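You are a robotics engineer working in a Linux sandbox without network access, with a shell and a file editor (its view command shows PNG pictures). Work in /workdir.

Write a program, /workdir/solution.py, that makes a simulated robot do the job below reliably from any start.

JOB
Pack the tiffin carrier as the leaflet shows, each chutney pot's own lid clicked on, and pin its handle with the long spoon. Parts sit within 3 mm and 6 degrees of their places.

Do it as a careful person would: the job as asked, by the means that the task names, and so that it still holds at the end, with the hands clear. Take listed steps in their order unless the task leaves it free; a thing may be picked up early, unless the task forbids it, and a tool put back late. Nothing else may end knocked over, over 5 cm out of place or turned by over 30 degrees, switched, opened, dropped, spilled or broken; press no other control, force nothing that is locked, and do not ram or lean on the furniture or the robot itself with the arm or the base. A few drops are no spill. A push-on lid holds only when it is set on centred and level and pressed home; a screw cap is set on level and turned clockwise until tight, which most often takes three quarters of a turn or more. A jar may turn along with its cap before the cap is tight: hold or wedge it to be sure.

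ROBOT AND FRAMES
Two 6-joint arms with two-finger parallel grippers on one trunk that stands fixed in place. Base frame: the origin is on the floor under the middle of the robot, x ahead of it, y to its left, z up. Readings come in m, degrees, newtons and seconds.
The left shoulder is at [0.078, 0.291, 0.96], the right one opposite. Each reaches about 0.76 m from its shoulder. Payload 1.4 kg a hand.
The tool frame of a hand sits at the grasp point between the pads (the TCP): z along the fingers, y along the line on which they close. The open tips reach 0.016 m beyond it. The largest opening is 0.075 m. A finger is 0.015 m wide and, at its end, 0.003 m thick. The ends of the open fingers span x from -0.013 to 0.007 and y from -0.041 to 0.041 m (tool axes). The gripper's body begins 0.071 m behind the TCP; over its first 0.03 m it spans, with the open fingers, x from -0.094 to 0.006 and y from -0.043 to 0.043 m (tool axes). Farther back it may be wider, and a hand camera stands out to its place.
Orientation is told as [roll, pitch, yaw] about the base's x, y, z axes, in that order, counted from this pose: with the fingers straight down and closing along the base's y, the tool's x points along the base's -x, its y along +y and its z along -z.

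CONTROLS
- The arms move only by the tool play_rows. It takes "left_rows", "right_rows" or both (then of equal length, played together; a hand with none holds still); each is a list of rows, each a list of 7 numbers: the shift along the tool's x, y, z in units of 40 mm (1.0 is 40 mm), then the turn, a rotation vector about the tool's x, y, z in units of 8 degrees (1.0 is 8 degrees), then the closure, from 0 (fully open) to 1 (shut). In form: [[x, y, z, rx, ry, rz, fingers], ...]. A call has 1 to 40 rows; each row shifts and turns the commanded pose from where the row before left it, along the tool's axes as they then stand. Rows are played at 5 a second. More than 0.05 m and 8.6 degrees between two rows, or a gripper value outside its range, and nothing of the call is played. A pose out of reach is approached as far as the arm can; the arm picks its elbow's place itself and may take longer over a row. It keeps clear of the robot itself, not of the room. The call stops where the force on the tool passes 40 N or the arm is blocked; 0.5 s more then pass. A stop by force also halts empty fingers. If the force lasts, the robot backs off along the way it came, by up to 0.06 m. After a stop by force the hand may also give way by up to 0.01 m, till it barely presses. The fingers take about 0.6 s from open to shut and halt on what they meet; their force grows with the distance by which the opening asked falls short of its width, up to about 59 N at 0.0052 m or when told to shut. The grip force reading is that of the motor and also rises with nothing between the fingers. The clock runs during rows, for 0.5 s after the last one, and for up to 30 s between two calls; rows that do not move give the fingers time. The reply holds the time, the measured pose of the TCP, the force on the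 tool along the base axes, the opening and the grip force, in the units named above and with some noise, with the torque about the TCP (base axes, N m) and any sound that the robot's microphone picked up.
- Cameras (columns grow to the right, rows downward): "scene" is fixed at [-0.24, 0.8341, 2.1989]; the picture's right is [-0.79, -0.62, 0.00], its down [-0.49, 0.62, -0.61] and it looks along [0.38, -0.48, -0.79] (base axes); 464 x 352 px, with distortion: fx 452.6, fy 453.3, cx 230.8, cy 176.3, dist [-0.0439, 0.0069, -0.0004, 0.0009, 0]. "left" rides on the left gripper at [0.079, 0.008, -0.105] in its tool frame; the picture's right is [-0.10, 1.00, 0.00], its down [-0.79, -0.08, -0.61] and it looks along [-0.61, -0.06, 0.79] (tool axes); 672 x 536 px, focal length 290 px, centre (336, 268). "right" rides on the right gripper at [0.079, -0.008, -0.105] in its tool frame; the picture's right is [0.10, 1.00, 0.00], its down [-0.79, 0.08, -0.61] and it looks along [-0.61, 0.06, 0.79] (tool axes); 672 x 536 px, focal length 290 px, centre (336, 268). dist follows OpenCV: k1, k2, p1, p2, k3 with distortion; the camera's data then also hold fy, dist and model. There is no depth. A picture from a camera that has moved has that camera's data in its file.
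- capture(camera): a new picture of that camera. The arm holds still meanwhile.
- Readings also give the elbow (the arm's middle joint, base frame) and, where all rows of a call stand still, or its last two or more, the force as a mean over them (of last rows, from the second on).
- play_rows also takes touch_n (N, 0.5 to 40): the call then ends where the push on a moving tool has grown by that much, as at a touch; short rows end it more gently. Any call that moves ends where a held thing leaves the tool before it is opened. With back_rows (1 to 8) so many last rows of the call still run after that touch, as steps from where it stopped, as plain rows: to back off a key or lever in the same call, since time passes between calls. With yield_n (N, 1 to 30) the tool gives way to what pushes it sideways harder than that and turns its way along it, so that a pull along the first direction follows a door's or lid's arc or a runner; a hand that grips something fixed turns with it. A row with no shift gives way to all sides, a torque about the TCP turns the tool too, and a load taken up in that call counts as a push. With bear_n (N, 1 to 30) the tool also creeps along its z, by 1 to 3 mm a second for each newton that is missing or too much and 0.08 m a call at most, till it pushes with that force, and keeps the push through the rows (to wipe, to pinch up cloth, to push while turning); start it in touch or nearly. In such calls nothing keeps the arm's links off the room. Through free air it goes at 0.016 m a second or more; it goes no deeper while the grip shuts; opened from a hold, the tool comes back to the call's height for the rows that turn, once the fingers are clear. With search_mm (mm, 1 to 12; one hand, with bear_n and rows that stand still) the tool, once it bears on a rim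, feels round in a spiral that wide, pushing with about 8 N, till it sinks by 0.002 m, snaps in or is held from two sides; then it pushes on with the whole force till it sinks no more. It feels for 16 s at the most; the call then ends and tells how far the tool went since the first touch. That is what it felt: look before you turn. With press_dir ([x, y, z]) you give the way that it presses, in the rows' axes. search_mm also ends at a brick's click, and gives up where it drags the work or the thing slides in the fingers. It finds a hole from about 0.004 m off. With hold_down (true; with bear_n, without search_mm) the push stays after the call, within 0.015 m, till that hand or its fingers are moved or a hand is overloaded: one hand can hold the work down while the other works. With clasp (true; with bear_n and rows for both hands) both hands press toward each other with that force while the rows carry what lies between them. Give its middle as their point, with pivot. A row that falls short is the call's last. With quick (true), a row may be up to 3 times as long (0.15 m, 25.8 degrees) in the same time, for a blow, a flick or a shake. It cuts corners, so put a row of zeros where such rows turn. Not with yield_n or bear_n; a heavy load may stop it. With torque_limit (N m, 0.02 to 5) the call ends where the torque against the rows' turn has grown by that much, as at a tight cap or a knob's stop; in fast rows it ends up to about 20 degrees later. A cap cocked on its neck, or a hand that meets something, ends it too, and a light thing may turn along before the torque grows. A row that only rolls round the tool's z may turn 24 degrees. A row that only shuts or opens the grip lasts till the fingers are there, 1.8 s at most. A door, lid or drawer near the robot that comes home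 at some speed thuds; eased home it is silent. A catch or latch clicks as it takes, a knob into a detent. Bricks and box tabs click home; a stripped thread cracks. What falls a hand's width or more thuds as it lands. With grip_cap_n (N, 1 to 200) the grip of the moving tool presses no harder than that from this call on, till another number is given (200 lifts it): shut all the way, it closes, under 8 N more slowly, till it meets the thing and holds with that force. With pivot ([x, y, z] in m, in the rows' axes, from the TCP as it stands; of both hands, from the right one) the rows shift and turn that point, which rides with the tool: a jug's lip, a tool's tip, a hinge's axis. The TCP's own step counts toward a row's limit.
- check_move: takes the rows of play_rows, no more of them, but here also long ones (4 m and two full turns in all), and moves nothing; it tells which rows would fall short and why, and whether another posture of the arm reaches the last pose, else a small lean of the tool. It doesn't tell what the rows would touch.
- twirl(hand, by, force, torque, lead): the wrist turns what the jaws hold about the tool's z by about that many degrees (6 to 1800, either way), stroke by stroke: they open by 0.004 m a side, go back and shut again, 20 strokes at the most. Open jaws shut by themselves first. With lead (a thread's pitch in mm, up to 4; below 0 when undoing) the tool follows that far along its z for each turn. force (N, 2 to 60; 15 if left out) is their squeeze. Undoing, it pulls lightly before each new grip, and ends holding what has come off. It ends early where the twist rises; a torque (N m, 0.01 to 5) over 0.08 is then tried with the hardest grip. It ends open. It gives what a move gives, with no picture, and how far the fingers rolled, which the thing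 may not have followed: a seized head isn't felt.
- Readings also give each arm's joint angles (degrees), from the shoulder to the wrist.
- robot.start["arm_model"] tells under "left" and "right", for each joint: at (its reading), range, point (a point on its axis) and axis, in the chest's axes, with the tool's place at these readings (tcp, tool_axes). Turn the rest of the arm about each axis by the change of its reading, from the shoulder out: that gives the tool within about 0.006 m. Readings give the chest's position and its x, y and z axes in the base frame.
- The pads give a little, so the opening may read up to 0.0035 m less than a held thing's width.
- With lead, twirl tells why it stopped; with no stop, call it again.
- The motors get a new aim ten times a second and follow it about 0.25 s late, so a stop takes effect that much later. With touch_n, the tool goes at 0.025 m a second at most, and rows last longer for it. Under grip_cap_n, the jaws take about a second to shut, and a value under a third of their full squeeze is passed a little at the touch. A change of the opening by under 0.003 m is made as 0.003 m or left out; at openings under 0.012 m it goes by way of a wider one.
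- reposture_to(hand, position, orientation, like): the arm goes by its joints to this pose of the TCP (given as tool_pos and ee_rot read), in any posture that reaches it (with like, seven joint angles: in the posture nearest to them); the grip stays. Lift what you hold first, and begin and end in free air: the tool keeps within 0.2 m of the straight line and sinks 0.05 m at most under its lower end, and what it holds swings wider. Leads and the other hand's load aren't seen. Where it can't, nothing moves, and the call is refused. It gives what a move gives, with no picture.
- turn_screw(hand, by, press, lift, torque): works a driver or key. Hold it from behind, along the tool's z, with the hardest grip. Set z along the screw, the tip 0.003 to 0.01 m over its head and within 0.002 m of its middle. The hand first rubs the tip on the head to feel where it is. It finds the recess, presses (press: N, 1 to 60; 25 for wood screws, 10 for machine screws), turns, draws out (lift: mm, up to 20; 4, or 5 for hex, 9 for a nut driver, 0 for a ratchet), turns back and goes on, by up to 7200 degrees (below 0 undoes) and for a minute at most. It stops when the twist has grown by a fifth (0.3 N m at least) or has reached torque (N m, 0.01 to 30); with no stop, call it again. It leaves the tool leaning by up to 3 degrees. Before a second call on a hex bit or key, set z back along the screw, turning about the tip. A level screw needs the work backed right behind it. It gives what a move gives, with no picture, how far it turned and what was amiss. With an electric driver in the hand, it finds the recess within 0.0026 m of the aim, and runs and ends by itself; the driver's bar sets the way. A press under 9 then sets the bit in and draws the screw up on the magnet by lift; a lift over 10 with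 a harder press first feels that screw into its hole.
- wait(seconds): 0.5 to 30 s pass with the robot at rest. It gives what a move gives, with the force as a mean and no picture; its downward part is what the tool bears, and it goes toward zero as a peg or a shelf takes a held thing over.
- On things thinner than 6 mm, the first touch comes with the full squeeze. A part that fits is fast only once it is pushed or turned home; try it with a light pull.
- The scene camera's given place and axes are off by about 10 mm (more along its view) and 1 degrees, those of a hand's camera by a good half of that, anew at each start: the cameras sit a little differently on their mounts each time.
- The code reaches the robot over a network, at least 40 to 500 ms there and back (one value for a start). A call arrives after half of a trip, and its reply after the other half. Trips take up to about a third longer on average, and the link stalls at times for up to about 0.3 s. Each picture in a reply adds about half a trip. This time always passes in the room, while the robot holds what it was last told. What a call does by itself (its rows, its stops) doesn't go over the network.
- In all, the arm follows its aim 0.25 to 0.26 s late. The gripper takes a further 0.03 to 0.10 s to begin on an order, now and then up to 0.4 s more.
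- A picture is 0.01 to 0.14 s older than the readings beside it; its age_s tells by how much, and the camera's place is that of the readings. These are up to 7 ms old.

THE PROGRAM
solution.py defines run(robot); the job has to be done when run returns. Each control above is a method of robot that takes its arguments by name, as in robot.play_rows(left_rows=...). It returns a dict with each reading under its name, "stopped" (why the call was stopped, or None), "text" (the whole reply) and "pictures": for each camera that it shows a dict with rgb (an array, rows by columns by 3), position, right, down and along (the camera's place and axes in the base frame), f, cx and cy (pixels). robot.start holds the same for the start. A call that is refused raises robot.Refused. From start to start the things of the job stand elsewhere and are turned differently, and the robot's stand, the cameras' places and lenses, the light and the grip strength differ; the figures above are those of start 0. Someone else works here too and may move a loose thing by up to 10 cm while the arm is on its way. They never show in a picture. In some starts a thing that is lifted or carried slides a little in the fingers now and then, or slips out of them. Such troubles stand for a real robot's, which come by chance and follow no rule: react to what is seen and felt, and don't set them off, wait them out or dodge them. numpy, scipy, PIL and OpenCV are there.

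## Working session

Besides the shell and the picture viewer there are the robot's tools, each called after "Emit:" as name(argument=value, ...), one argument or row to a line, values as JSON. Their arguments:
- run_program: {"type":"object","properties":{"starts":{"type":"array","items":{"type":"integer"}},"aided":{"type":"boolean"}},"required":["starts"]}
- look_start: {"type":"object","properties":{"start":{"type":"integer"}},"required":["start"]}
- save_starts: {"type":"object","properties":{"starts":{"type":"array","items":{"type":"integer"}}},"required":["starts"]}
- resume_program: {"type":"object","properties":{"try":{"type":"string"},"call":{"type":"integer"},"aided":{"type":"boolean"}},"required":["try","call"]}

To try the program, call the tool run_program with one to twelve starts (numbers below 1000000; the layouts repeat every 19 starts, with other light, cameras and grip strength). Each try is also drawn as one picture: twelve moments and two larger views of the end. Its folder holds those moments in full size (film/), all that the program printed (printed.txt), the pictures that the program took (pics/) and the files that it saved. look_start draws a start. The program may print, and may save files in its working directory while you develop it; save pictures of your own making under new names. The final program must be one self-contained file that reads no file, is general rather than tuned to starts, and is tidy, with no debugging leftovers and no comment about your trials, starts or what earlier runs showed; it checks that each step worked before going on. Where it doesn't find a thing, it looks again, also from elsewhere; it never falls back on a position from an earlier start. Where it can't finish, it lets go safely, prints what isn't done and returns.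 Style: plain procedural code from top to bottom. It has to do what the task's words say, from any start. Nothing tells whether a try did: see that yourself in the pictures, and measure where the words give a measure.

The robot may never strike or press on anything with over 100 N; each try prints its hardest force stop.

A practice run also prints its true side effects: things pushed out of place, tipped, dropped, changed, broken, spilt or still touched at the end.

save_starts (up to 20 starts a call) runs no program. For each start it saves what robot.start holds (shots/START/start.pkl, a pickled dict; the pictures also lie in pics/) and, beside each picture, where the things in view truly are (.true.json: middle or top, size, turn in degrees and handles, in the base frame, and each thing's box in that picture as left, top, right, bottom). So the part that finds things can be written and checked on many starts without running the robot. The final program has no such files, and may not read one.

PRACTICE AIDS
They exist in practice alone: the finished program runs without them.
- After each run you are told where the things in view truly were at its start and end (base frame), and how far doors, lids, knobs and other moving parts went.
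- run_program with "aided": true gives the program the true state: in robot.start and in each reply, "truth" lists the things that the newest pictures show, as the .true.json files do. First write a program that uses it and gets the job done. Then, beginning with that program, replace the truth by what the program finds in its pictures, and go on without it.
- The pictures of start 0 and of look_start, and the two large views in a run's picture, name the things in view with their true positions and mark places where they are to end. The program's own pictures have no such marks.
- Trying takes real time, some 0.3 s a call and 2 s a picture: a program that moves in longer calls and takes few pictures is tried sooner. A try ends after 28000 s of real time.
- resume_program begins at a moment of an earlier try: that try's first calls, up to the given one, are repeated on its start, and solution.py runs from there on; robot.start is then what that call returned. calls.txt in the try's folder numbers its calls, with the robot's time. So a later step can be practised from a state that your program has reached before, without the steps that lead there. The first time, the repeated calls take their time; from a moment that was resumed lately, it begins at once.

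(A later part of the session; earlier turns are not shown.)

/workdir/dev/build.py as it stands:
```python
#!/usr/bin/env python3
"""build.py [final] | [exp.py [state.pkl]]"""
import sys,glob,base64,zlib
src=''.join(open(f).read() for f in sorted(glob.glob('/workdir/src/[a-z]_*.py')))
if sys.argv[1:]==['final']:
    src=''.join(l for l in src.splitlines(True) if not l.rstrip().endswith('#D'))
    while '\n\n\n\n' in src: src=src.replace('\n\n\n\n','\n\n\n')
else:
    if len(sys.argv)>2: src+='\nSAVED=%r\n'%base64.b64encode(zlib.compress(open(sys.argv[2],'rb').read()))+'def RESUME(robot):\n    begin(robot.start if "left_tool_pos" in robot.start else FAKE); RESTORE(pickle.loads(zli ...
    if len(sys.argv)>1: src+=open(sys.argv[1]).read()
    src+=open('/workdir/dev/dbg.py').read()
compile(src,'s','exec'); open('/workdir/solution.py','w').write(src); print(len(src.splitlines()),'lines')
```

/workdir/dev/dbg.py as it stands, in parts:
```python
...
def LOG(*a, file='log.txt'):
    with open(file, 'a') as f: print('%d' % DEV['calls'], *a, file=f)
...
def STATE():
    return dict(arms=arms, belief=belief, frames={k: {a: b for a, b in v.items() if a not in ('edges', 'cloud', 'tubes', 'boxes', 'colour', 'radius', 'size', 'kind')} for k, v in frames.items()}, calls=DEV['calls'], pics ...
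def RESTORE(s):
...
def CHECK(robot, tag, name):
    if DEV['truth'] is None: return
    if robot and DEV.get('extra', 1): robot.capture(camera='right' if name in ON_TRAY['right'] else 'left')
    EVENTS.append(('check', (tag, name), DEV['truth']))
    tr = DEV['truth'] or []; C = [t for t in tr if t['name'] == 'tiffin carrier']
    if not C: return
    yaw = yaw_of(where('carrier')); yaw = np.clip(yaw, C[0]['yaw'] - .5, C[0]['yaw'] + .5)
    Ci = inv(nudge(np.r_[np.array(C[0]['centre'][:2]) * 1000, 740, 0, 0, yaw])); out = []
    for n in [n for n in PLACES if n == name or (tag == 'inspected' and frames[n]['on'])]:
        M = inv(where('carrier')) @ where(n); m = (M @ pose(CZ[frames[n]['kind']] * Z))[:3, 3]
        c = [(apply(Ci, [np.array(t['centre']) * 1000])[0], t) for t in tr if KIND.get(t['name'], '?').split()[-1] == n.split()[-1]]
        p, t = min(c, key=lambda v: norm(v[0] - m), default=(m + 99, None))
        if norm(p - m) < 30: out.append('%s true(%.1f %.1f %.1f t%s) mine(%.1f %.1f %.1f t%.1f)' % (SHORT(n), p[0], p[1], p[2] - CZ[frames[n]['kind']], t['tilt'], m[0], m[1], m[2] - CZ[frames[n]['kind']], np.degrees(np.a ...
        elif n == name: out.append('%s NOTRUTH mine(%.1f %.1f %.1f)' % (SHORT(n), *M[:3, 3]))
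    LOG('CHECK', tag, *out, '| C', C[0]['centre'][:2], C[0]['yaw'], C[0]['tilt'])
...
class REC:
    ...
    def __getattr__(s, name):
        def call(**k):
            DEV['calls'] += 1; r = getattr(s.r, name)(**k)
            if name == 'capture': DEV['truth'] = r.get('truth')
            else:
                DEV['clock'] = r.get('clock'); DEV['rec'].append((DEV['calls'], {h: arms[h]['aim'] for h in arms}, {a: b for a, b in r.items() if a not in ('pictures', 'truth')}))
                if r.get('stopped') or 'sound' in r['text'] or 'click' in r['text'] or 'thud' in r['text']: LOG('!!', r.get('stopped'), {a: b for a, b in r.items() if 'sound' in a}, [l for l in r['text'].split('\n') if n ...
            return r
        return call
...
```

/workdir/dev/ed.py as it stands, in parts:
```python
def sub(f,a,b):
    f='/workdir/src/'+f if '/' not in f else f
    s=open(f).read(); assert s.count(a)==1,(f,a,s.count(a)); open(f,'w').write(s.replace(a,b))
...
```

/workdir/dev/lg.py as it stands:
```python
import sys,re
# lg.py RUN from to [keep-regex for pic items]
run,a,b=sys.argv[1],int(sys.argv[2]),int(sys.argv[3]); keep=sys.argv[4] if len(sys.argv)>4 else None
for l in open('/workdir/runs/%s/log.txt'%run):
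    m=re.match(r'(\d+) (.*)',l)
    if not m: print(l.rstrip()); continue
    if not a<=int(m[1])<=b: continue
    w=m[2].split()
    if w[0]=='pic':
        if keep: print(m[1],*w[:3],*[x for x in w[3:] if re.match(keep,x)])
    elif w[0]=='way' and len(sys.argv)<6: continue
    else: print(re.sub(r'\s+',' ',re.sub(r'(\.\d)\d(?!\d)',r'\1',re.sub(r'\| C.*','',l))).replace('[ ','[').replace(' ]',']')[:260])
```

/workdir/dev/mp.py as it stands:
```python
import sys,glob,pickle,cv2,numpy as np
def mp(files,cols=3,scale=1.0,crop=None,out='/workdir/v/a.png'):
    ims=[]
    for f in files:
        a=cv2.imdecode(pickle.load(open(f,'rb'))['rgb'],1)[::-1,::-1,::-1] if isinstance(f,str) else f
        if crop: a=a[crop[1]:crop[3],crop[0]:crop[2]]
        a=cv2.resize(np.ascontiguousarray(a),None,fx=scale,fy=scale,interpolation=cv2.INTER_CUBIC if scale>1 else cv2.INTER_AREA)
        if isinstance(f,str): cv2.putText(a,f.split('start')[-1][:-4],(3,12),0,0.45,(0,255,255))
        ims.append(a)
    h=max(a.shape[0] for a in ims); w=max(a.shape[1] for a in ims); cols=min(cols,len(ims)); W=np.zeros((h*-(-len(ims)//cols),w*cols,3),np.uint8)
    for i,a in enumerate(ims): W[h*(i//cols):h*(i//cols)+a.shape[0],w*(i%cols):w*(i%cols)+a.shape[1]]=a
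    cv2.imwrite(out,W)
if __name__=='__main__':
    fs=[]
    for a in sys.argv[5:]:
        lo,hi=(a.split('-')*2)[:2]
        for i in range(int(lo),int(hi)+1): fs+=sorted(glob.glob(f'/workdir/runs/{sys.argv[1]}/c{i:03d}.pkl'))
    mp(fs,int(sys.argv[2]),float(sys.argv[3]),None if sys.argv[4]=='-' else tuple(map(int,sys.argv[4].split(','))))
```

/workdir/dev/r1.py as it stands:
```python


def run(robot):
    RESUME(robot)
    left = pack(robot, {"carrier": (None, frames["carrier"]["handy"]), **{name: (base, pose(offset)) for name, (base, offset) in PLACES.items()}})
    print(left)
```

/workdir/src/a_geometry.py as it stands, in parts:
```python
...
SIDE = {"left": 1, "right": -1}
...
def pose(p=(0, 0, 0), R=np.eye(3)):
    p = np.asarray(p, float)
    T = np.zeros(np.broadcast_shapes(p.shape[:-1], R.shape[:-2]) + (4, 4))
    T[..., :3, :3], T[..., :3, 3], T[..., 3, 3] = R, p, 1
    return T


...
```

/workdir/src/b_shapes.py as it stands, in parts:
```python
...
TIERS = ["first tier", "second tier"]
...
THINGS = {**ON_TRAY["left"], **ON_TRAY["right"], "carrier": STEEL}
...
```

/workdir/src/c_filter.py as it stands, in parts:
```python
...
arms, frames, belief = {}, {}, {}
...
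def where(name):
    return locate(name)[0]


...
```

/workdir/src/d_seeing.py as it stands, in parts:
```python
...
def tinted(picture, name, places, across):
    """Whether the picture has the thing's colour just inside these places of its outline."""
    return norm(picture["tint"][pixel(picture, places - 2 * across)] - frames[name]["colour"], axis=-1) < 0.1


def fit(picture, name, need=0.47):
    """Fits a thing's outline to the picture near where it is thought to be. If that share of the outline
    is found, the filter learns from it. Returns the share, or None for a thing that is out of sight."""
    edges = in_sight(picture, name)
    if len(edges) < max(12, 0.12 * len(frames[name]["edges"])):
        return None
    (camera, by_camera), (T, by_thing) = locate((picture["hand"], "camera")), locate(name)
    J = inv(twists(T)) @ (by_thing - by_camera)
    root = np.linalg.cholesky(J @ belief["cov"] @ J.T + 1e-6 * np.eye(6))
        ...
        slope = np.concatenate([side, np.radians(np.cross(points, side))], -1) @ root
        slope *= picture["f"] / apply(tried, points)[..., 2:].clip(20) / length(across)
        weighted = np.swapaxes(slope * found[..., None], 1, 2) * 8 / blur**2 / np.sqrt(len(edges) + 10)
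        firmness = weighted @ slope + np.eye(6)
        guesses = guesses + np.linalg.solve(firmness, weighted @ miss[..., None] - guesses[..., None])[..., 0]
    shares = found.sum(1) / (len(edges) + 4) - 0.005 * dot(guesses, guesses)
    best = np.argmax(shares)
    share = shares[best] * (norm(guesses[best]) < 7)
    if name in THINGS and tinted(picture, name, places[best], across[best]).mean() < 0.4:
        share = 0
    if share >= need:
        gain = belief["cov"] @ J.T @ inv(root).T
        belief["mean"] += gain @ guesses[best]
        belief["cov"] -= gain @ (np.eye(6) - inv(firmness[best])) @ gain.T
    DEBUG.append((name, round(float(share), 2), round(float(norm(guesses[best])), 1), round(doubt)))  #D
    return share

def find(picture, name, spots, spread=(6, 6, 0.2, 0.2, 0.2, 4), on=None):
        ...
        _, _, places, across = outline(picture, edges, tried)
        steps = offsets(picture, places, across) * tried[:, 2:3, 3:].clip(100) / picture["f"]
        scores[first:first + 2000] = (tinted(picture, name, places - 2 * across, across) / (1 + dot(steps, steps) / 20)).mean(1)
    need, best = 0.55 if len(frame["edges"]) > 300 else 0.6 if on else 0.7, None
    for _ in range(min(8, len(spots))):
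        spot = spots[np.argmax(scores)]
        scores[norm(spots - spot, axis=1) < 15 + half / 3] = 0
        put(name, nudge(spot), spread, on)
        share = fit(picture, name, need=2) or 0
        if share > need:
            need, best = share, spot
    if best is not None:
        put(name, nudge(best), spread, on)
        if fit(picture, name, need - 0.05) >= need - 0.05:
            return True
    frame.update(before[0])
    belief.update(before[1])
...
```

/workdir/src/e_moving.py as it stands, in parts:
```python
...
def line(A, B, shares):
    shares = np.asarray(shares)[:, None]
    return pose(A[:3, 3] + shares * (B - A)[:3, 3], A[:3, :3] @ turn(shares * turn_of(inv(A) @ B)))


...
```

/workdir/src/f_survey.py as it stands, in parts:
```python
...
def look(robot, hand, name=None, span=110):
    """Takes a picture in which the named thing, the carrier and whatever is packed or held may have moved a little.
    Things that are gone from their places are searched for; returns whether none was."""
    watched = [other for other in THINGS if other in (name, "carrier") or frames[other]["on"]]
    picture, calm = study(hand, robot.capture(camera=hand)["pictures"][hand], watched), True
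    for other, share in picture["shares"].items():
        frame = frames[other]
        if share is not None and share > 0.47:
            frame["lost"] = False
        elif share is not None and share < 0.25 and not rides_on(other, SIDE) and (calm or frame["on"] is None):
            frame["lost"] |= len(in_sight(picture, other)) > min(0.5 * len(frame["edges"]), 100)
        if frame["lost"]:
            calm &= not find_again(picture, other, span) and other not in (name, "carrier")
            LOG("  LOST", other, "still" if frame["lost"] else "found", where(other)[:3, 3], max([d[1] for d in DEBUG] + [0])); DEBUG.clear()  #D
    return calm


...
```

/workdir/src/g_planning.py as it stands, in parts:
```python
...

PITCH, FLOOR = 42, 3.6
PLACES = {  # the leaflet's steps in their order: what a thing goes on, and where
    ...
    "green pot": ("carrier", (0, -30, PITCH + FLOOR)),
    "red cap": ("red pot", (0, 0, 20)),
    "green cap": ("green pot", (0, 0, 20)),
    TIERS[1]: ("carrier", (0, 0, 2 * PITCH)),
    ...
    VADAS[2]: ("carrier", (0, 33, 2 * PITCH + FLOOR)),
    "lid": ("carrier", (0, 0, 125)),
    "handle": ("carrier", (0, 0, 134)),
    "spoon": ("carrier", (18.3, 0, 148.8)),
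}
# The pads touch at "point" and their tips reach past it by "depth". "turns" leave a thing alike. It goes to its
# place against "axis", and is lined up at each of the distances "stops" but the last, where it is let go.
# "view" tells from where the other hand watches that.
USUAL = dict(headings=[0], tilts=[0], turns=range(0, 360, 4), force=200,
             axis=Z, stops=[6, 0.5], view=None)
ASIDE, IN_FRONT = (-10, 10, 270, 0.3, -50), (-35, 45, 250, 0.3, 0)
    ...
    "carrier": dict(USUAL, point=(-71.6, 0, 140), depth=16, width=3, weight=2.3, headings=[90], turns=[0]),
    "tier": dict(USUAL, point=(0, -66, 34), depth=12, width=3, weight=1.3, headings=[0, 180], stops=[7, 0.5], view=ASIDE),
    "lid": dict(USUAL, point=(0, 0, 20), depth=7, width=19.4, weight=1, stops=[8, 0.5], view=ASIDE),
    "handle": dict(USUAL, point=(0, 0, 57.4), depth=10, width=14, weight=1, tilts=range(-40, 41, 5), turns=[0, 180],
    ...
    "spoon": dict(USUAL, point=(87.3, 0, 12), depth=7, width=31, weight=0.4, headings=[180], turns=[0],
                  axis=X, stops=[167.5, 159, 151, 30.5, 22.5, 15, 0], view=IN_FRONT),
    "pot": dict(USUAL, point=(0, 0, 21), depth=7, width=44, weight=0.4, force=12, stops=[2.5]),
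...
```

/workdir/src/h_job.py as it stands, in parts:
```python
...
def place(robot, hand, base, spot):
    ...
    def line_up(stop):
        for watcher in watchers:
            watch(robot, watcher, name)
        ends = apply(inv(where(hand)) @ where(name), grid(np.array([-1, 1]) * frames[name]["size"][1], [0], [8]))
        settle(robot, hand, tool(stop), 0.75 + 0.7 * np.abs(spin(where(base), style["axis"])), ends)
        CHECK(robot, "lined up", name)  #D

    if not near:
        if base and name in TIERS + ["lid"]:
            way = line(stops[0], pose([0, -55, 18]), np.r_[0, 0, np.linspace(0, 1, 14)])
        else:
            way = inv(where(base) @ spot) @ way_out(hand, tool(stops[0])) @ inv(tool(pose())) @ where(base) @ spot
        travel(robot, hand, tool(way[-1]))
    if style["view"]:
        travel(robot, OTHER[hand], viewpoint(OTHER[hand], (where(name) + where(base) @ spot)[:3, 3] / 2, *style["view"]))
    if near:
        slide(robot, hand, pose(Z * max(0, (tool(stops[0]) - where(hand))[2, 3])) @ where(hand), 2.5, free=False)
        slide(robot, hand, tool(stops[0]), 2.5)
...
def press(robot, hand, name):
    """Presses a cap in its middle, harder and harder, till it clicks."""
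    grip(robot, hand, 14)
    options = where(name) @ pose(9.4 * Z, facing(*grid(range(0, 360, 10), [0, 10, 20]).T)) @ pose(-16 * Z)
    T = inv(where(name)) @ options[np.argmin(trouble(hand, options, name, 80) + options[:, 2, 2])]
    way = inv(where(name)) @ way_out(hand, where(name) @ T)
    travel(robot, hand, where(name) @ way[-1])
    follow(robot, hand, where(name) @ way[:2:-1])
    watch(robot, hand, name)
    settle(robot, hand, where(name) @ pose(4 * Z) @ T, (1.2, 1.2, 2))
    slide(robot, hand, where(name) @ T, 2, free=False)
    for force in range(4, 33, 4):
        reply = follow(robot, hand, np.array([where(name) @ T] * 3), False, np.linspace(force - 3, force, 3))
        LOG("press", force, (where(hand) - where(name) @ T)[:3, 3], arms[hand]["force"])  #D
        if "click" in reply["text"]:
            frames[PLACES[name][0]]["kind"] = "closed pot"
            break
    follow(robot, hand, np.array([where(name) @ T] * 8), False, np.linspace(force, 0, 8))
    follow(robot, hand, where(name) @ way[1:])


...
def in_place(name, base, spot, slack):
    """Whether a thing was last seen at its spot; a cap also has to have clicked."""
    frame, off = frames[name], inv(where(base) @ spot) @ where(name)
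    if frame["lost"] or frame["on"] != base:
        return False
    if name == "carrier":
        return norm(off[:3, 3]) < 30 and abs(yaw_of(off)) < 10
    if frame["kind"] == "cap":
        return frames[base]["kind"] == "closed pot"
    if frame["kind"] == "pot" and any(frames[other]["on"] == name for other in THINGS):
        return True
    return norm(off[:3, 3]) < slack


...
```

View /workdir/v/a.png

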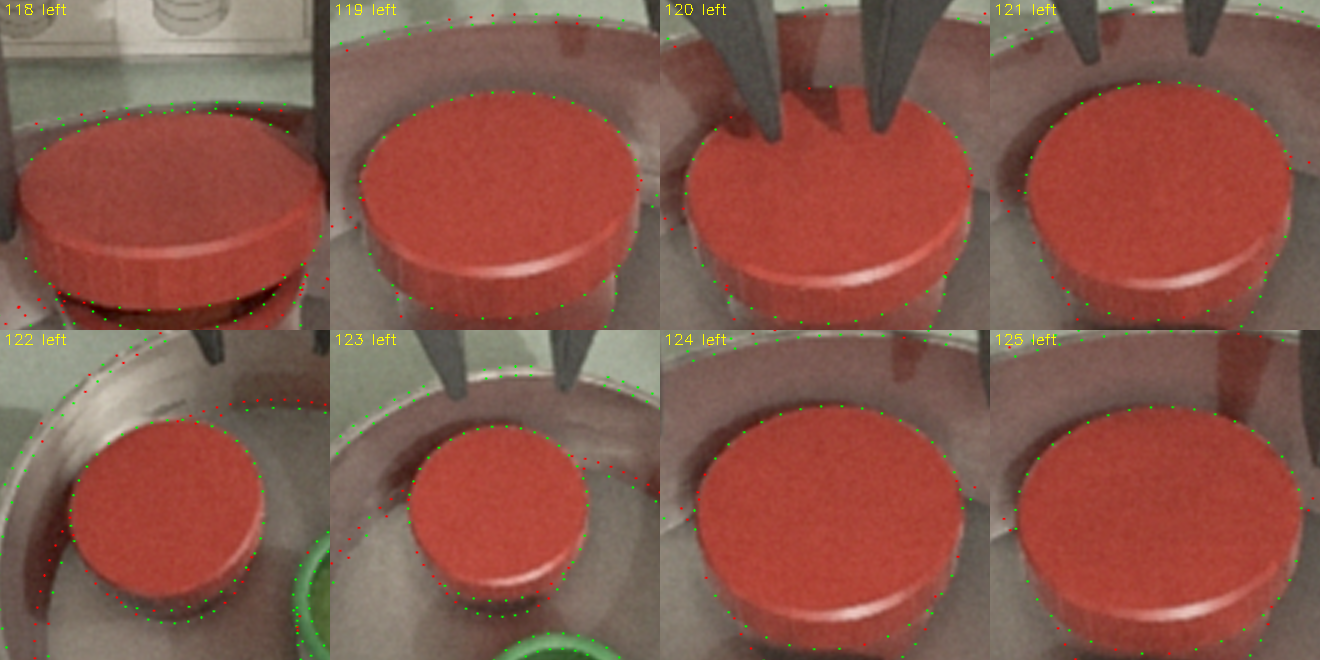

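```bash
cd /workdir/dev; sed -n '1,2p;281,284p' ../runs/016_start0/calls.txt | cut -c1-150; wc -l ../runs/016_start0/calls.txt; python3 - <<'E'
from ed import *
sub('h_job.py','if "click" in reply["text"]:','if any(sound in str(reply.get("heard")) for sound in ("snap", "click")):')
sub('g_planning.py','PITCH, FLOOR = 42, 3.6','PITCH, FLOOR = 41.2, 3.7')
sub('g_planning.py','"red cap": ("red pot", (0, 0, 20))','"red cap": ("red pot", (0, 0, 19.5))')
sub('g_planning.py','"green cap": ("green pot", (0, 0, 20))','"green cap": ("green pot", (0, 0, 19.5))')
sub('g_planning.py','(0, 0, 125)','(0, 0, 3 * PITCH)')
sub('g_planning.py','(0, 0, 134)','(0, 0, 133)')
sub('d_seeing.py','def fit(picture, name, need=0.47):','def fit(picture, name, need=0.47, tint=0):')
sub('d_seeing.py','''    if name in THINGS and tinted(picture, name, places[best], across[best]).mean() < 0.4:''','''    if tint and tinted(picture, name, places[best], across[best]).mean() < tint:''')
sub('d_seeing.py','share = fit(picture, name, need=2) or 0','share = fit(picture, name, need=2, tint=0.4) or 0')
sub('/workdir/dev/dbg.py',"""if r.get('stopped') or 'sound' in r['text'] or 'click' in r['text'] or 'thud' in r['text']: LOG('!!', r.get('stopped'), {a: b for a, b in r.items() if 'sound' in a}, [l for l in r['text'].split('\\n') if not l.startswith(('left_', 'right_', 'chest', 'clock'))])""","""odd = [l for l in r['text'].split('\\n') if not l.startswith(('left_', 'right_', 'chest', 'clock', 'left joints', 'right joints'))]
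                if r.get('stopped') or odd: LOG('!!', r.get('stopped'), odd)""")
sub('/workdir/dev/dbg.py',"(tag == 'inspected' and frames[n]['on'])]","(tag == 'inspected' and frames[n]['on'] and -25 < (where(n) - where(name))[2, 3] < 25)]")
sub('/workdir/dev/dbg.py',"'radius', 'size', 'kind')","'radius', 'size')")
E
python3 build.py r1.py ../runs/016_start0/m_green_pot.pkl
```

```text
1 3.0 s play_rows
2 3.1 s capture
281 490.4 s play_rows
282 490.5 s capture
283 492.4 s play_rows
284 496.4 s play_rows
463 ../runs/016_start0/calls.txt
1337 lines
```

Emit:
resume_program(
  try="016_start0",
  call=282,
  aided=true,
)

```text
start 0: the program ran to its end; ended at 944 s after 286 calls; force stops 0; side effects: tc spoon is still touched; picture: runs/017_start0/film.png
truly, at the start (base frame, m): tiffin carrier middle [0.554, 0.008, 0.826], turned -104.0 degrees; idli middle [0.449, -0.188, 0.753], turned -88.0 degrees; idli middle [0.452, -0.264, 0.753], turned -88.0 degrees; idli middle [0.455, -0.34, 0.753], turned -88.0 degrees; idli middle [0.458, -0.416, 0.753], turned -88.0 degrees; steel tier middle [0.426, 0.367, 0.767], turned -88.0 degrees; steel tier middle [0.592, 0.372, 0.767], turned -88.0 degrees; mint chutney pot middle [0.553, 0.253, 0.757], turned -88.0 degrees; tomato chutney pot middle [0.555, 0.177, 0.757], turned -88.0 degrees; vada middle [0.535, -0.204, 0.754], turned -88.0 degrees; vada middle [0.539, -0.299, 0.754], turned -88.0 degrees; vada middle [0.543, -0.394, 0.754], turned -88.0 degrees; tiffin lid middle [0.43, 0.211, 0.757], turned -88.0 degrees; carrying handle middle [0.631, -0.295, 0.777], turned -88.0 degrees; long tiffin spoon middle [0.387, -0.304, 0.754], turned -88.0 degrees; green pot lid middle [0.633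, 0.255, 0.749], turned -88.0 degrees
truly, at the end (base frame, m): tiffin carrier middle [0.401, -0.004, 0.826], turned -79.0 degrees; steel tier middle [0.4, -0.004, 0.845], turned -129.0 degrees; steel tier middle [0.401, -0.005, 0.804], turned -128.0 degrees; tiffin lid middle [0.401, -0.004, 0.876], turned -116.0 degrees; carrying handle middle [0.4, -0.004, 0.905], turned -79.0 degrees; long tiffin spoon middle [0.439, -0.188, 0.959], turned -85.0 degrees; purple tray middle [0.522, -0.299, 0.747], turned -88.0 degrees; brown tray middle [0.512, 0.292, 0.747], turned -88.0 degrees; dishcloth middle [0.556, -0.597, 0.759], its own corners [[0.514, -0.574, 0.741], [0.511, -0.653, 0.747], [0.653, -0.644, 0.742], [0.7, -0.522, 0.741]], 27% lying open
Mishap: the right arm cannot reach
    ~~~~~~~^^^^^^^^^^^^^^^^^^^^^^
  File "solution.py", line 969, in way_out
    gaps = clearance(hand, options, points)
  File "solution.py", line 586, in clearance
    gaps = np.minimum(gaps, np.max([np.hypot((np.abs(x) - half).clip(0), y) - radius, -z, z - height - 40], 0).min(1))
                            ~~~~~~~~~~~~~~~~~~~~~~~~~~~~~~~~~~~~~~~~~~~~~~~~~~~~~~~~~~~~~~~~~~~~~~~~~~~~~~~~~~~~~~^^^
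    return umr_minimum(a, axis, None, out, keepdims, initial, where)
ValueError: zero-size array to reduction operation minimum which has no identity

real 497 cpu 39 pics 195
```

```bash
cd /workdir/runs/017_start0; python3 /workdir/dev/lg.py 017_start0 0 900 | grep -vE "travel|grip (left|right)|settle|STEP .* 1|in hand|=====|^ |CHECK opened|CHECK top" | cut -c1-230
```

```text
282 grip plan red cap left style/gap,spare x2 [0. 30. 0. 17.8 14.8 5.4 33.1] 
302 release red cap [0. 0. 4.] 0.1 [] 
304 MOVED first tier 0.5 1 
312 CHECK lined up reca true(-1.8 28.8 72.3 t0) mine(-1.2 28.9 73.0 t0.1) 
313 lag -0.4 [0. 0. 3.] [-0.9 -0.3 -0.3] 
321 MOVED green pot 0.4 1 
321 MOVED red cap 0.4 1 
321 MOVED first tier 0.5 1 
324 press 4 [-0.8 0.5 2.1] [0.4 0.2 5.3] 
325 press 8 [-1.2 0.7 0.8] [-0.4 1. 9.5] 
326 press 12 [-1.0 1.0 0.3] [-0.5 0.5 11.5] 
327 !! None ['heard: snap'] 
327 press 16 [-1.7 1.2 -1.2] [0.6 -1.7 15.8] 
330 MOVED green pot 0.5 1 
330 MOVED first tier 0.5 1 
334 CHECK inspected fiti true(1.0 -0.2 41.0 t0) mine(1.1 0.1 41.2 t0.1) repo true(0.2 28.4 45.0 t0) mine(-0.5 29.3 45.2 t0.0) grpo true(0.4 -30.6 45.0 t0) mine(0.3 -30.9 45.4 t0.2) reca NOTRUTH mine(1.1 28.0 65.0) 
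334 grip plan green cap left style/gap,spare x2 [0. 25. 0. 32.4 11.5 5.3 36.9] 
346 release green cap [0. 0. 104.] 0.1 [] 
353 CHECK lined up grca true(-0.6 -30.4 72.3 t0) mine(0.4 -31.1 72.5 t0.3) 
354 lag -0.2 [0. 0. 3.] [0.0 0.3 -0.2] 
365 press 4 [0.3 0.5 0.2] [-1.9 2.3 4.4] 
366 press 8 [-0.0 0.7 -0.4] [0.5 -0.7 8.] 
367 press 12 [0.3 0.7 -0.8] [-0.6 -0.6 11.] 
368 !! None ['heard: snap'] 
368 press 16 [0.0 0.9 -2.1] [0.1 -0.3 14.6] 
375 CHECK inspected fiti true(1.0 -0.2 41.0 t0) mine(1.0 0.1 41.2 t0.1) repo true(0.2 28.4 45.0 t0) mine(-0.5 29.3 45.2 t0.0) grpo true(-0.6 -30.4 45.0 t0) mine(0.3 -30.7 45.3 t0.3) grca true(-0.6 -30.4 64.3 t0) mine(0.3 -30.5 65.
375 grip plan second tier left style/gap,spare x2 [0. 10. 0. 24.3 53.9 15.1 20.4] 
385 release second tier [0. 0. 40.] 0.0 [] 
389 MOVED second tier 0.3 1 
397 CHECK lined up seti true(0.0 0.0 89.0 t0) mine(0.2 0.0 90.0 t0.1) 
398 lag -0.1 [0. 0. 0.5] [-0.7 -0.4 -0.1] 
402 MOVED first tier 0.4 3 
403 CHECK inspected grca true(-0.6 -30.4 64.3 t0) mine(0.2 -30.6 65.4 t0.9) seti true(-0.2 -1.0 82.0 t0) mine(0.3 -0.5 82.8 t0.2) 
404 grip plan first vada right style/gap,spare x2 [0. 10. 0. 20.1 11.6 3.6 14.3] 
416 release first vada [0. 0. 168.] 0.3 [] 
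424 CHECK lined up fiva true(28.5 -16.5 91.0 t2) mine(28.6 -16.0 92.1 t0.1) 
430 MOVED carrier 0.5 1 
432 CHECK inspected grca true(-0.6 -30.4 64.3 t0) mine(0.2 -30.6 65.4 t0.9) seti true(-0.2 -1.0 82.0 t0) mine(0.1 -0.6 82.6 t0.2) fiva true(28.5 -16.5 86.0 t0) mine(28.9 -16.2 86.0 t0.1) 
432 grip plan second vada right style/gap,spare x2 [0. 35. 0. 24.3 61.8 5.2 9.2] 
442 release second vada [-2. 7. -156.] 0.2 [] 
450 CHECK lined up seva true(-28.6 -17.1 90.0 t4) mine(-28.8 -17.3 90.7 t5.0) 
458 CHECK inspected grca true(-0.6 -30.4 64.3 t0) mine(0.2 -30.6 65.4 t0.9) seti true(-0.2 -1.0 82.0 t0) mine(0.0 -0.5 82.5 t0.1) fiva true(28.5 -16.5 86.0 t0) mine(28.7 -16.4 86.1 t0.1) seva true(-28.6 -17.1 86.0 t0) mine(-29.1 -
458 grip plan third vada right style/gap,spare x2 [0. 35. 0. 22.7 59.4 5.9 42.5] 
468 release third vada [0. 0. 108.] 0.1 [] 
470 MOVED first tier 0.3 3 
474 CHECK lined up thva true(-1.1 32.7 90.0 t2) mine(-0.4 33.0 91.1 t0.2) 
482 CHECK inspected grca true(-0.6 -30.4 64.3 t0) mine(0.2 -30.6 65.4 t0.9) seti true(-0.2 -1.0 82.0 t0) mine(0.1 -0.5 82.3 t0.2) fiva true(28.5 -16.5 86.0 t0) mine(28.6 -15.9 86.0 t0.1) seva true(-28.6 -17.1 86.0 t0) mine(-28.6 -
483 grip plan lid left style/gap,spare x2 [0. 20. 0. 50. 55.8 25.1 20.7] 
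489 MOVED second tier 0.4 1 
492 release lid [0. 0. 52.] 0.0 [] 
499 MOVED first tier 0.3 1 
502 CHECK lined up lid true(-1.0 0.2 129.5 t0) mine(-0.2 -0.5 130.9 t0.0) 
503 lag -0.3 [0. 0. 0.5] [-0.2 -0.1 -0.3] 
508 CHECK inspected lid true(0.0 0.0 122.5 t0) mine(0.2 0.0 123.4 t0.3) 
509 grip plan handle right style/gap,spare x2 [0. 10. -25. 50. 15.5 22.8 37.2] 
519 release handle [0. 0. 0.] 0.0 [] 
522 MOVED carrier 0.5 1 
523 MOVED second tier 0.5 1 
523 MOVED first tier 0.3 1 
526 MOVED second tier 0.5 1 
526 MOVED first tier 0.4 1 
529 CHECK lined up han true(0.0 0.0 175.0 t1) mine(-0.4 -0.5 176.4 t0.1) 
530 lag -1.2 [0. 0. 34.] [-0.7 0.2 -1.1] 
534 CHECK lined up han true(0.0 0.0 167.0 t1) mine(-0.2 0.0 168.3 t0.1) 
535 lag 0.3 [0. 0. 22.] [0.0 0.1 0.3] 
539 CHECK lined up han true(-1.0 0.2 154.0 t1) mine(-0.5 0.1 155.4 t0.3) 
540 lag -0.8 [0. 0. 12.] [-0.2 -0.3 -0.8] 
542 MOVED handle 0.5 1 
546 CHECK lined up han true(0.0 0.0 144.0 t2) mine(-0.0 0.5 145.7 t0.1) 
547 lag 1.7 [0. 0. 1.] [1.1 0.4 1.6] 
552 CHECK inspected lid true(0.0 0.0 122.5 t0) mine(0.6 -0.0 123.5 t0.4) han true(-0.2 -1.0 132.0 t0) mine(-0.2 -0.7 132.8 t1.0) 
553 grip plan spoon right style/gap,spare x2 [180. 15. 0. 50. 7.6 9.3 10.7] 
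562 release spoon [0. 0. 0.] 0.0 [] 
565 MOVED lid 0.4 3 
566 MISHAP the right arm cannot reach 
566 STEP spoon 2 
568 release spoon [0. 0. 0.] 0.0 [] 
568 Traceback (most recent call last): 
ValueError: zero-size array to reduction operation minimum which has no identity
```

View /workdir/runs/017_start0/film.png

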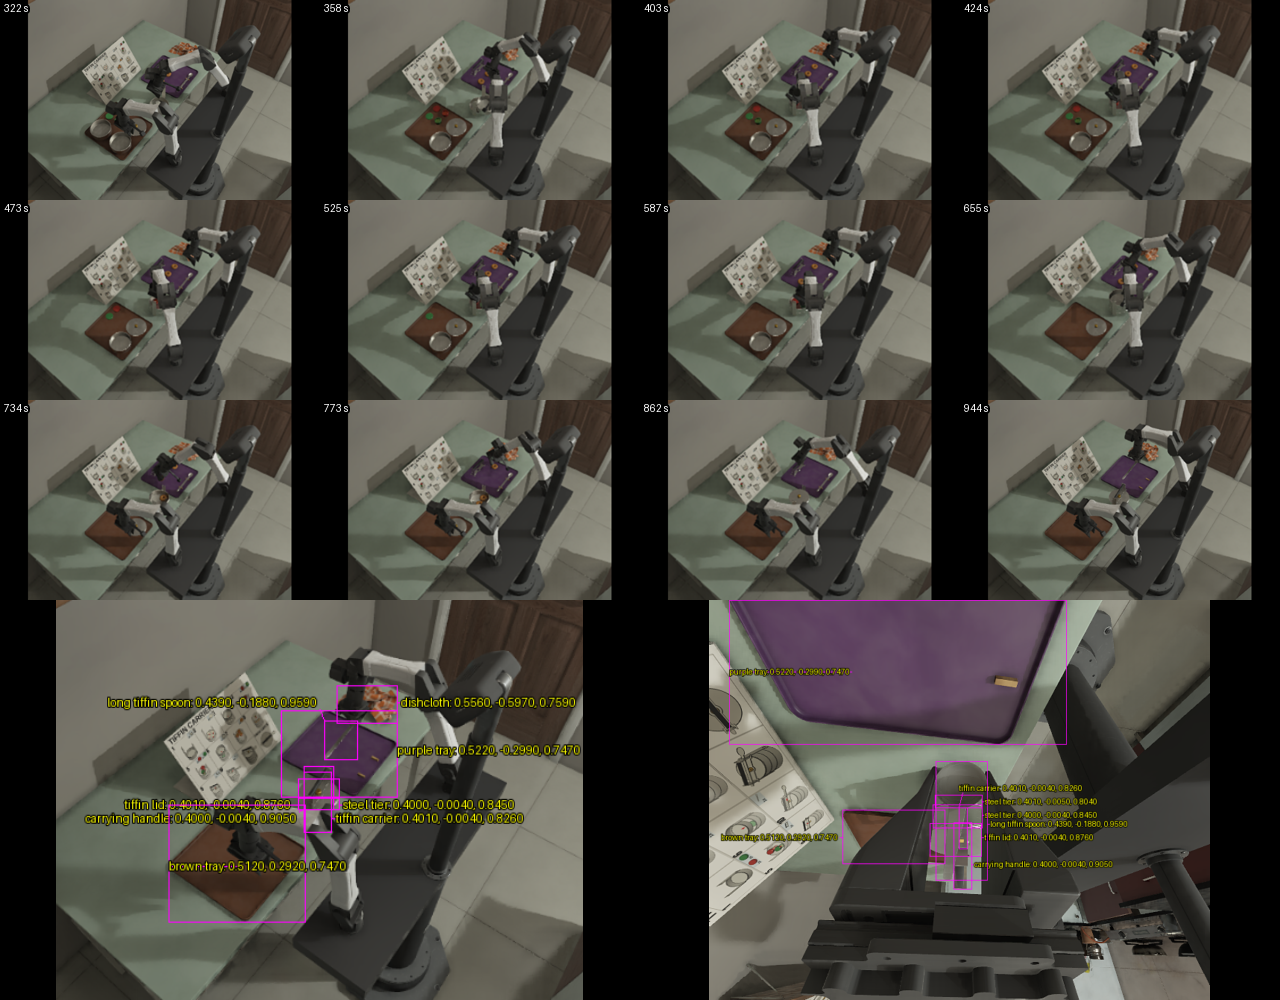

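```bash
cd /workdir/dev; python3 lg.py 017_start0 552 568 'car|spo|han|lid|..ti' way | grep -v '^ ' | cut -c1-200; python3 -c "
from mp import mp
import cv2
mp([cv2.imread('/workdir/runs/017_start0/o%03d.jpg'%n) for n in (187,188,190,191,193,194)],3,0.8)"
```

```text
552 pic 190 left car:0.65:0.8:1 han:0.6:1.4:2 lid:0.6:0.9:2 seti:0.57:0.3:4 fiti:0.66:0.8:10
552 CHECK inspected lid true(0.0 0.0 122.5 t0) mine(0.6 -0.0 123.5 t0.4) han true(-0.2 -1.0 132.0 t0) mine(-0.2 -0.7 132.8 t1.0) 
552 ===== handle clock 905.9 cpu 38 
552 STEP spoon 1 
552 travel left [330. 350. 950.] attempts 0 lack 0.0 ends [40.9 50.] len 347 
553 grip plan spoon right style/gap,spare x2 [180. 15. 0. 50. 7.6 9.3 10.7] 
554 grip right 49.0 200 -> 49.0 0.1 
554 way 8 [0. 0. 35.] 0.0 [-7 -2 3 8 10 12 16 20] 
554 travel right [377.1 -392.1 799.7] attempts 10 lack 0.0 ends [13.5 20.4] len 676 
556 pic 191 right spo:0.85:2.3:3
559 pic 192 right spo:0.87:1.2:3
559 settle right 0 [-0.0 0.2 0.6] [0.1 0.0 -0.1] 
560 grip right 0.0 200 -> 29.0 59.0 
562 pic 193 right spo:0.84:0.4:14
562 in hand spoon [0.3 0.0 -0.3] [-0.0 0.3 -0.1] 
562 release spoon [0. 0. 0.] 0.0 [] 
562 way 14 [-6. -3. 65.] -6.0 [3 3 3 4 4 4 6 9 9 9 10 10 11 15] 
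562 travel right [436.9 -277.3 973.3] attempts 1 lack 0.0 ends [24.7 15.2] len 223 
563 travel left [338.3 -51.7 1016.3] attempts 0 lack 0.0 ends [50. 50.] len 522 
565 MOVED lid 0.4 3 
565 pic 194 right spo:0.68:0.9:5 han:0.53:1.6:2 lid:0.56:2.0:13
566 pic 195 left han:0.75:1.7:3 lid:0.52:2.6:12 spo:0.83:1.2:4
566 CHECK top spo true(188.8 3.7 208.8 t1) mine(188.1 1.9 209.5 t0.4) 
566 MISHAP the right arm cannot reach 
566 STEP spoon 2 
567 grip right 0.0 200 -> 29.0 59.1 
567 travel left [330. 350. 950.] attempts 0 lack 0.0 ends [50. 50.] len 524 
568 release spoon [0. 0. 0.] 0.0 [] 
568 Traceback (most recent call last): 
ValueError: zero-size array to reduction operation minimum which has no identity

568 ===== end clock 943.7 cpu 39 
```

View /workdir/v/a.png

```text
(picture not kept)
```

```bash
cd /workdir/dev; python3 - <<'E'
from ed import *
sub('e_moving.py','-z, z - height - 40], 0).min(1))','-z, z - height - 40], 0).min(1, initial=50))')
sub('g_planning.py','''It goes to its
# place against "axis", and is lined up at each of the distances "stops" but the last, where it is let go.
# "view" tells from where the other hand watches that.''','''It comes from
# "entry" or else from above, goes to its place against "axis", and is lined up at each of the distances "stops"
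# but the last, where it is let go. "view" tells from where the other hand watches that.''')
sub('g_planning.py','''force=200,
             axis=Z, stops=[6, 0.5], view=None)''','''force=200, entry=None, axis=Z, stops=[6, 0.5], view=None)''')
sub('g_planning.py','headings=[0, 180], stops=[7, 0.5], view=ASIDE)','headings=[0, 180],\n                 entry=(0, -55, 18), stops=[7, 0.5], view=ASIDE)')
sub('g_planning.py','weight=1, stops=[8, 0.5], view=ASIDE)','weight=1, entry=(0, -55, 18), stops=[8, 0.5], view=ASIDE)')
sub('g_planning.py','axis=X, stops=[167.5','entry=(190, 0, 0), axis=X, stops=[167.5')
sub('g_planning.py','(0, 0, 133)','(0, 0, 132.7)')
sub('g_planning.py','148.8','148.2')
sub('h_job.py','''        if base and name in TIERS + ["lid"]:
            way = line(stops[0], pose([0, -55, 18]),''','''        if style["entry"]:
            way = line(stops[0], pose(style["entry"]),''')
sub('h_job.py','''    return norm(off[:3, 3]) < slack
''','''    return norm(off[:3, 3] * [1, 1, 0.3]) < slack
''')
sub('f_survey.py','''    watched = [other for other in THINGS if other in (name, "carrier") or frames[other]["on"]]''',
'''    watched = [other for other in THINGS if other in (name, "carrier") or frames[other]["on"] in SIDE
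               or frames[other]["on"] and frames[other]["size"][0] < 60]''')
E
python3 build.py r1.py ../runs/017_start0/m_handle.pkl
```

```text
1338 lines
```

Emit:
resume_program(
  try="017_start0",
  call=552,
  aided=true,
)

```text
start 0: the program ran to its end; ended at 983 s after 60 calls; force stops 0; side effects: none; picture: runs/018_start0/film.png
truly, at the start (base frame, m): tiffin carrier middle [0.554, 0.008, 0.826], turned -104.0 degrees; idli middle [0.449, -0.188, 0.753], turned -88.0 degrees; idli middle [0.452, -0.264, 0.753], turned -88.0 degrees; idli middle [0.455, -0.34, 0.753], turned -88.0 degrees; idli middle [0.458, -0.416, 0.753], turned -88.0 degrees; steel tier middle [0.426, 0.367, 0.767], turned -88.0 degrees; steel tier middle [0.592, 0.372, 0.767], turned -88.0 degrees; mint chutney pot middle [0.553, 0.253, 0.757], turned -88.0 degrees; tomato chutney pot middle [0.555, 0.177, 0.757], turned -88.0 degrees; vada middle [0.535, -0.204, 0.754], turned -88.0 degrees; vada middle [0.539, -0.299, 0.754], turned -88.0 degrees; vada middle [0.543, -0.394, 0.754], turned -88.0 degrees; tiffin lid middle [0.43, 0.211, 0.757], turned -88.0 degrees; carrying handle middle [0.631, -0.295, 0.777], turned -88.0 degrees; long tiffin spoon middle [0.387, -0.304, 0.754], turned -88.0 degrees; green pot lid middle [0.633, 0.255, 0.749], turned -88.0 degrees
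truly, at the end (base frame, m): tiffin carrier middle [0.401, -0.004, 0.826], turned -79.0 degrees; steel tier middle [0.4, -0.004, 0.845], turned -133.0 degrees; steel tier middle [0.401, -0.004, 0.804], turned -129.0 degrees; vada middle [0.537, -0.299, 0.754], turned -86.0 degrees; tiffin lid middle [0.4, -0.005, 0.876], turned -116.0 degrees; carrying handle middle [0.401, -0.005, 0.905], turned -79.0 degrees; long tiffin spoon middle [0.405, -0.022, 0.897], turned -79.0 degrees; purple tray middle [0.522, -0.299, 0.747], turned -88.0 degrees; tiffin leaflet middle [0.828, -0.007, 0.873], turned -87.0 degrees
[]
real 104 cpu 13 pics 209
```

```bash
cd /workdir/dev; python3 lg.py 018_start0 552 700 | grep -E "CHECK|lag|MOVED|MISHAP|!!|LOST" | cut -c1-200; ls ../runs/018_start0/film; python3 -c "
from mp import mp
import cv2,glob
f=sorted(glob.glob('/workdir/runs/018_start0/film/*'))
mp([cv2.imread('/workdir/runs/018_start0/o%03d.jpg'%n) for n in (191,197,209)]+[cv2.imread('/workdir/runs/017_start0/o191.jpg')],2,0.9)"
```

```text
569 CHECK top spo true(207.5 0.2 144.8 t1) mine(207.5 -1.4 145.0 t1.4) 
576 CHECK lined up spo true(187.3 0.9 147.8 t1) mine(185.6 -0.5 148.3 t0.1) 
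577 lag 1.2 [159. 0. 0.] [0.7 -1.0 0.7] 
582 CHECK lined up spo true(178.3 1.5 147.8 t1) mine(177.7 -0.1 148.7 t0.2) 
583 lag 0.5 [151. 0. 0.] [0.4 -0.4 0.4] 
589 CHECK lined up spo true(169.1 1.2 147.8 t1) mine(169.0 0.4 148.6 t0.2) 
591 lag 0.0 [30.5 0. 0.] [0.9 0.1 -0.3] 
592 MOVED handle 0.4 3 
592 LOST first tier still [394.2 -6.3 776.6] 0.1 
593 LOST first tier still [394.2 -6.3 776.6] 0.2 
595 CHECK lined up spo true(49.0 1.1 147.8 t1) mine(48.2 -0.3 148.3 t0.2) 
596 lag 0.4 [22.5 0. 0.] [0.4 -0.3 0.5] 
597 LOST first tier still [394.2 -6.3 776.6] 0.1 
598 LOST first tier still [394.2 -6.3 776.6] 0.3 
601 CHECK lined up spo true(41.8 0.4 147.8 t1) mine(41.4 0.1 148.4 t0.1) 
602 lag -0.2 [15. 0. 0.] [0.6 0.3 0.4] 
603 LOST first tier still [394.2 -6.2 776.6] 0.2 
604 LOST first tier still [394.1 -6.1 776.6] 0.2 
606 CHECK lined up spo true(33.5 -0.1 148.8 t0) mine(32.8 -0.4 148.5 t0.0) 
607 lag -0.4 [0. 0. 0.] [-0.1 0.4 0.0] 
609 CHECK opened spo true(18.4 0.7 146.8 t0) mine(17.5 2.8 148.2 t0.0) 
611 LOST first tier still [394. -6.0 776.6] 0.1 
612 LOST first tier still [394.0 -5.8 776.6] 0.2 
612 CHECK inspected lid true(0.8 -1.2 122.5 t0) mine(0.4 -0.2 123.5 t0.3) han true(1.0 -0.2 132.0 t0) mine(0.3 0.7 132.5 t0.2) spo true(18.4 0.7 146.8 t0) mine(17.8 0.5 147.4 t0.2) 
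00_490s.png
01_521s.png
02_549s.png
03_617s.png
04_651s.png
05_685s.png
06_725s.png
07_765s.png
08_806s.png
09_898s.png
10_946s.png
11_983s.png
```

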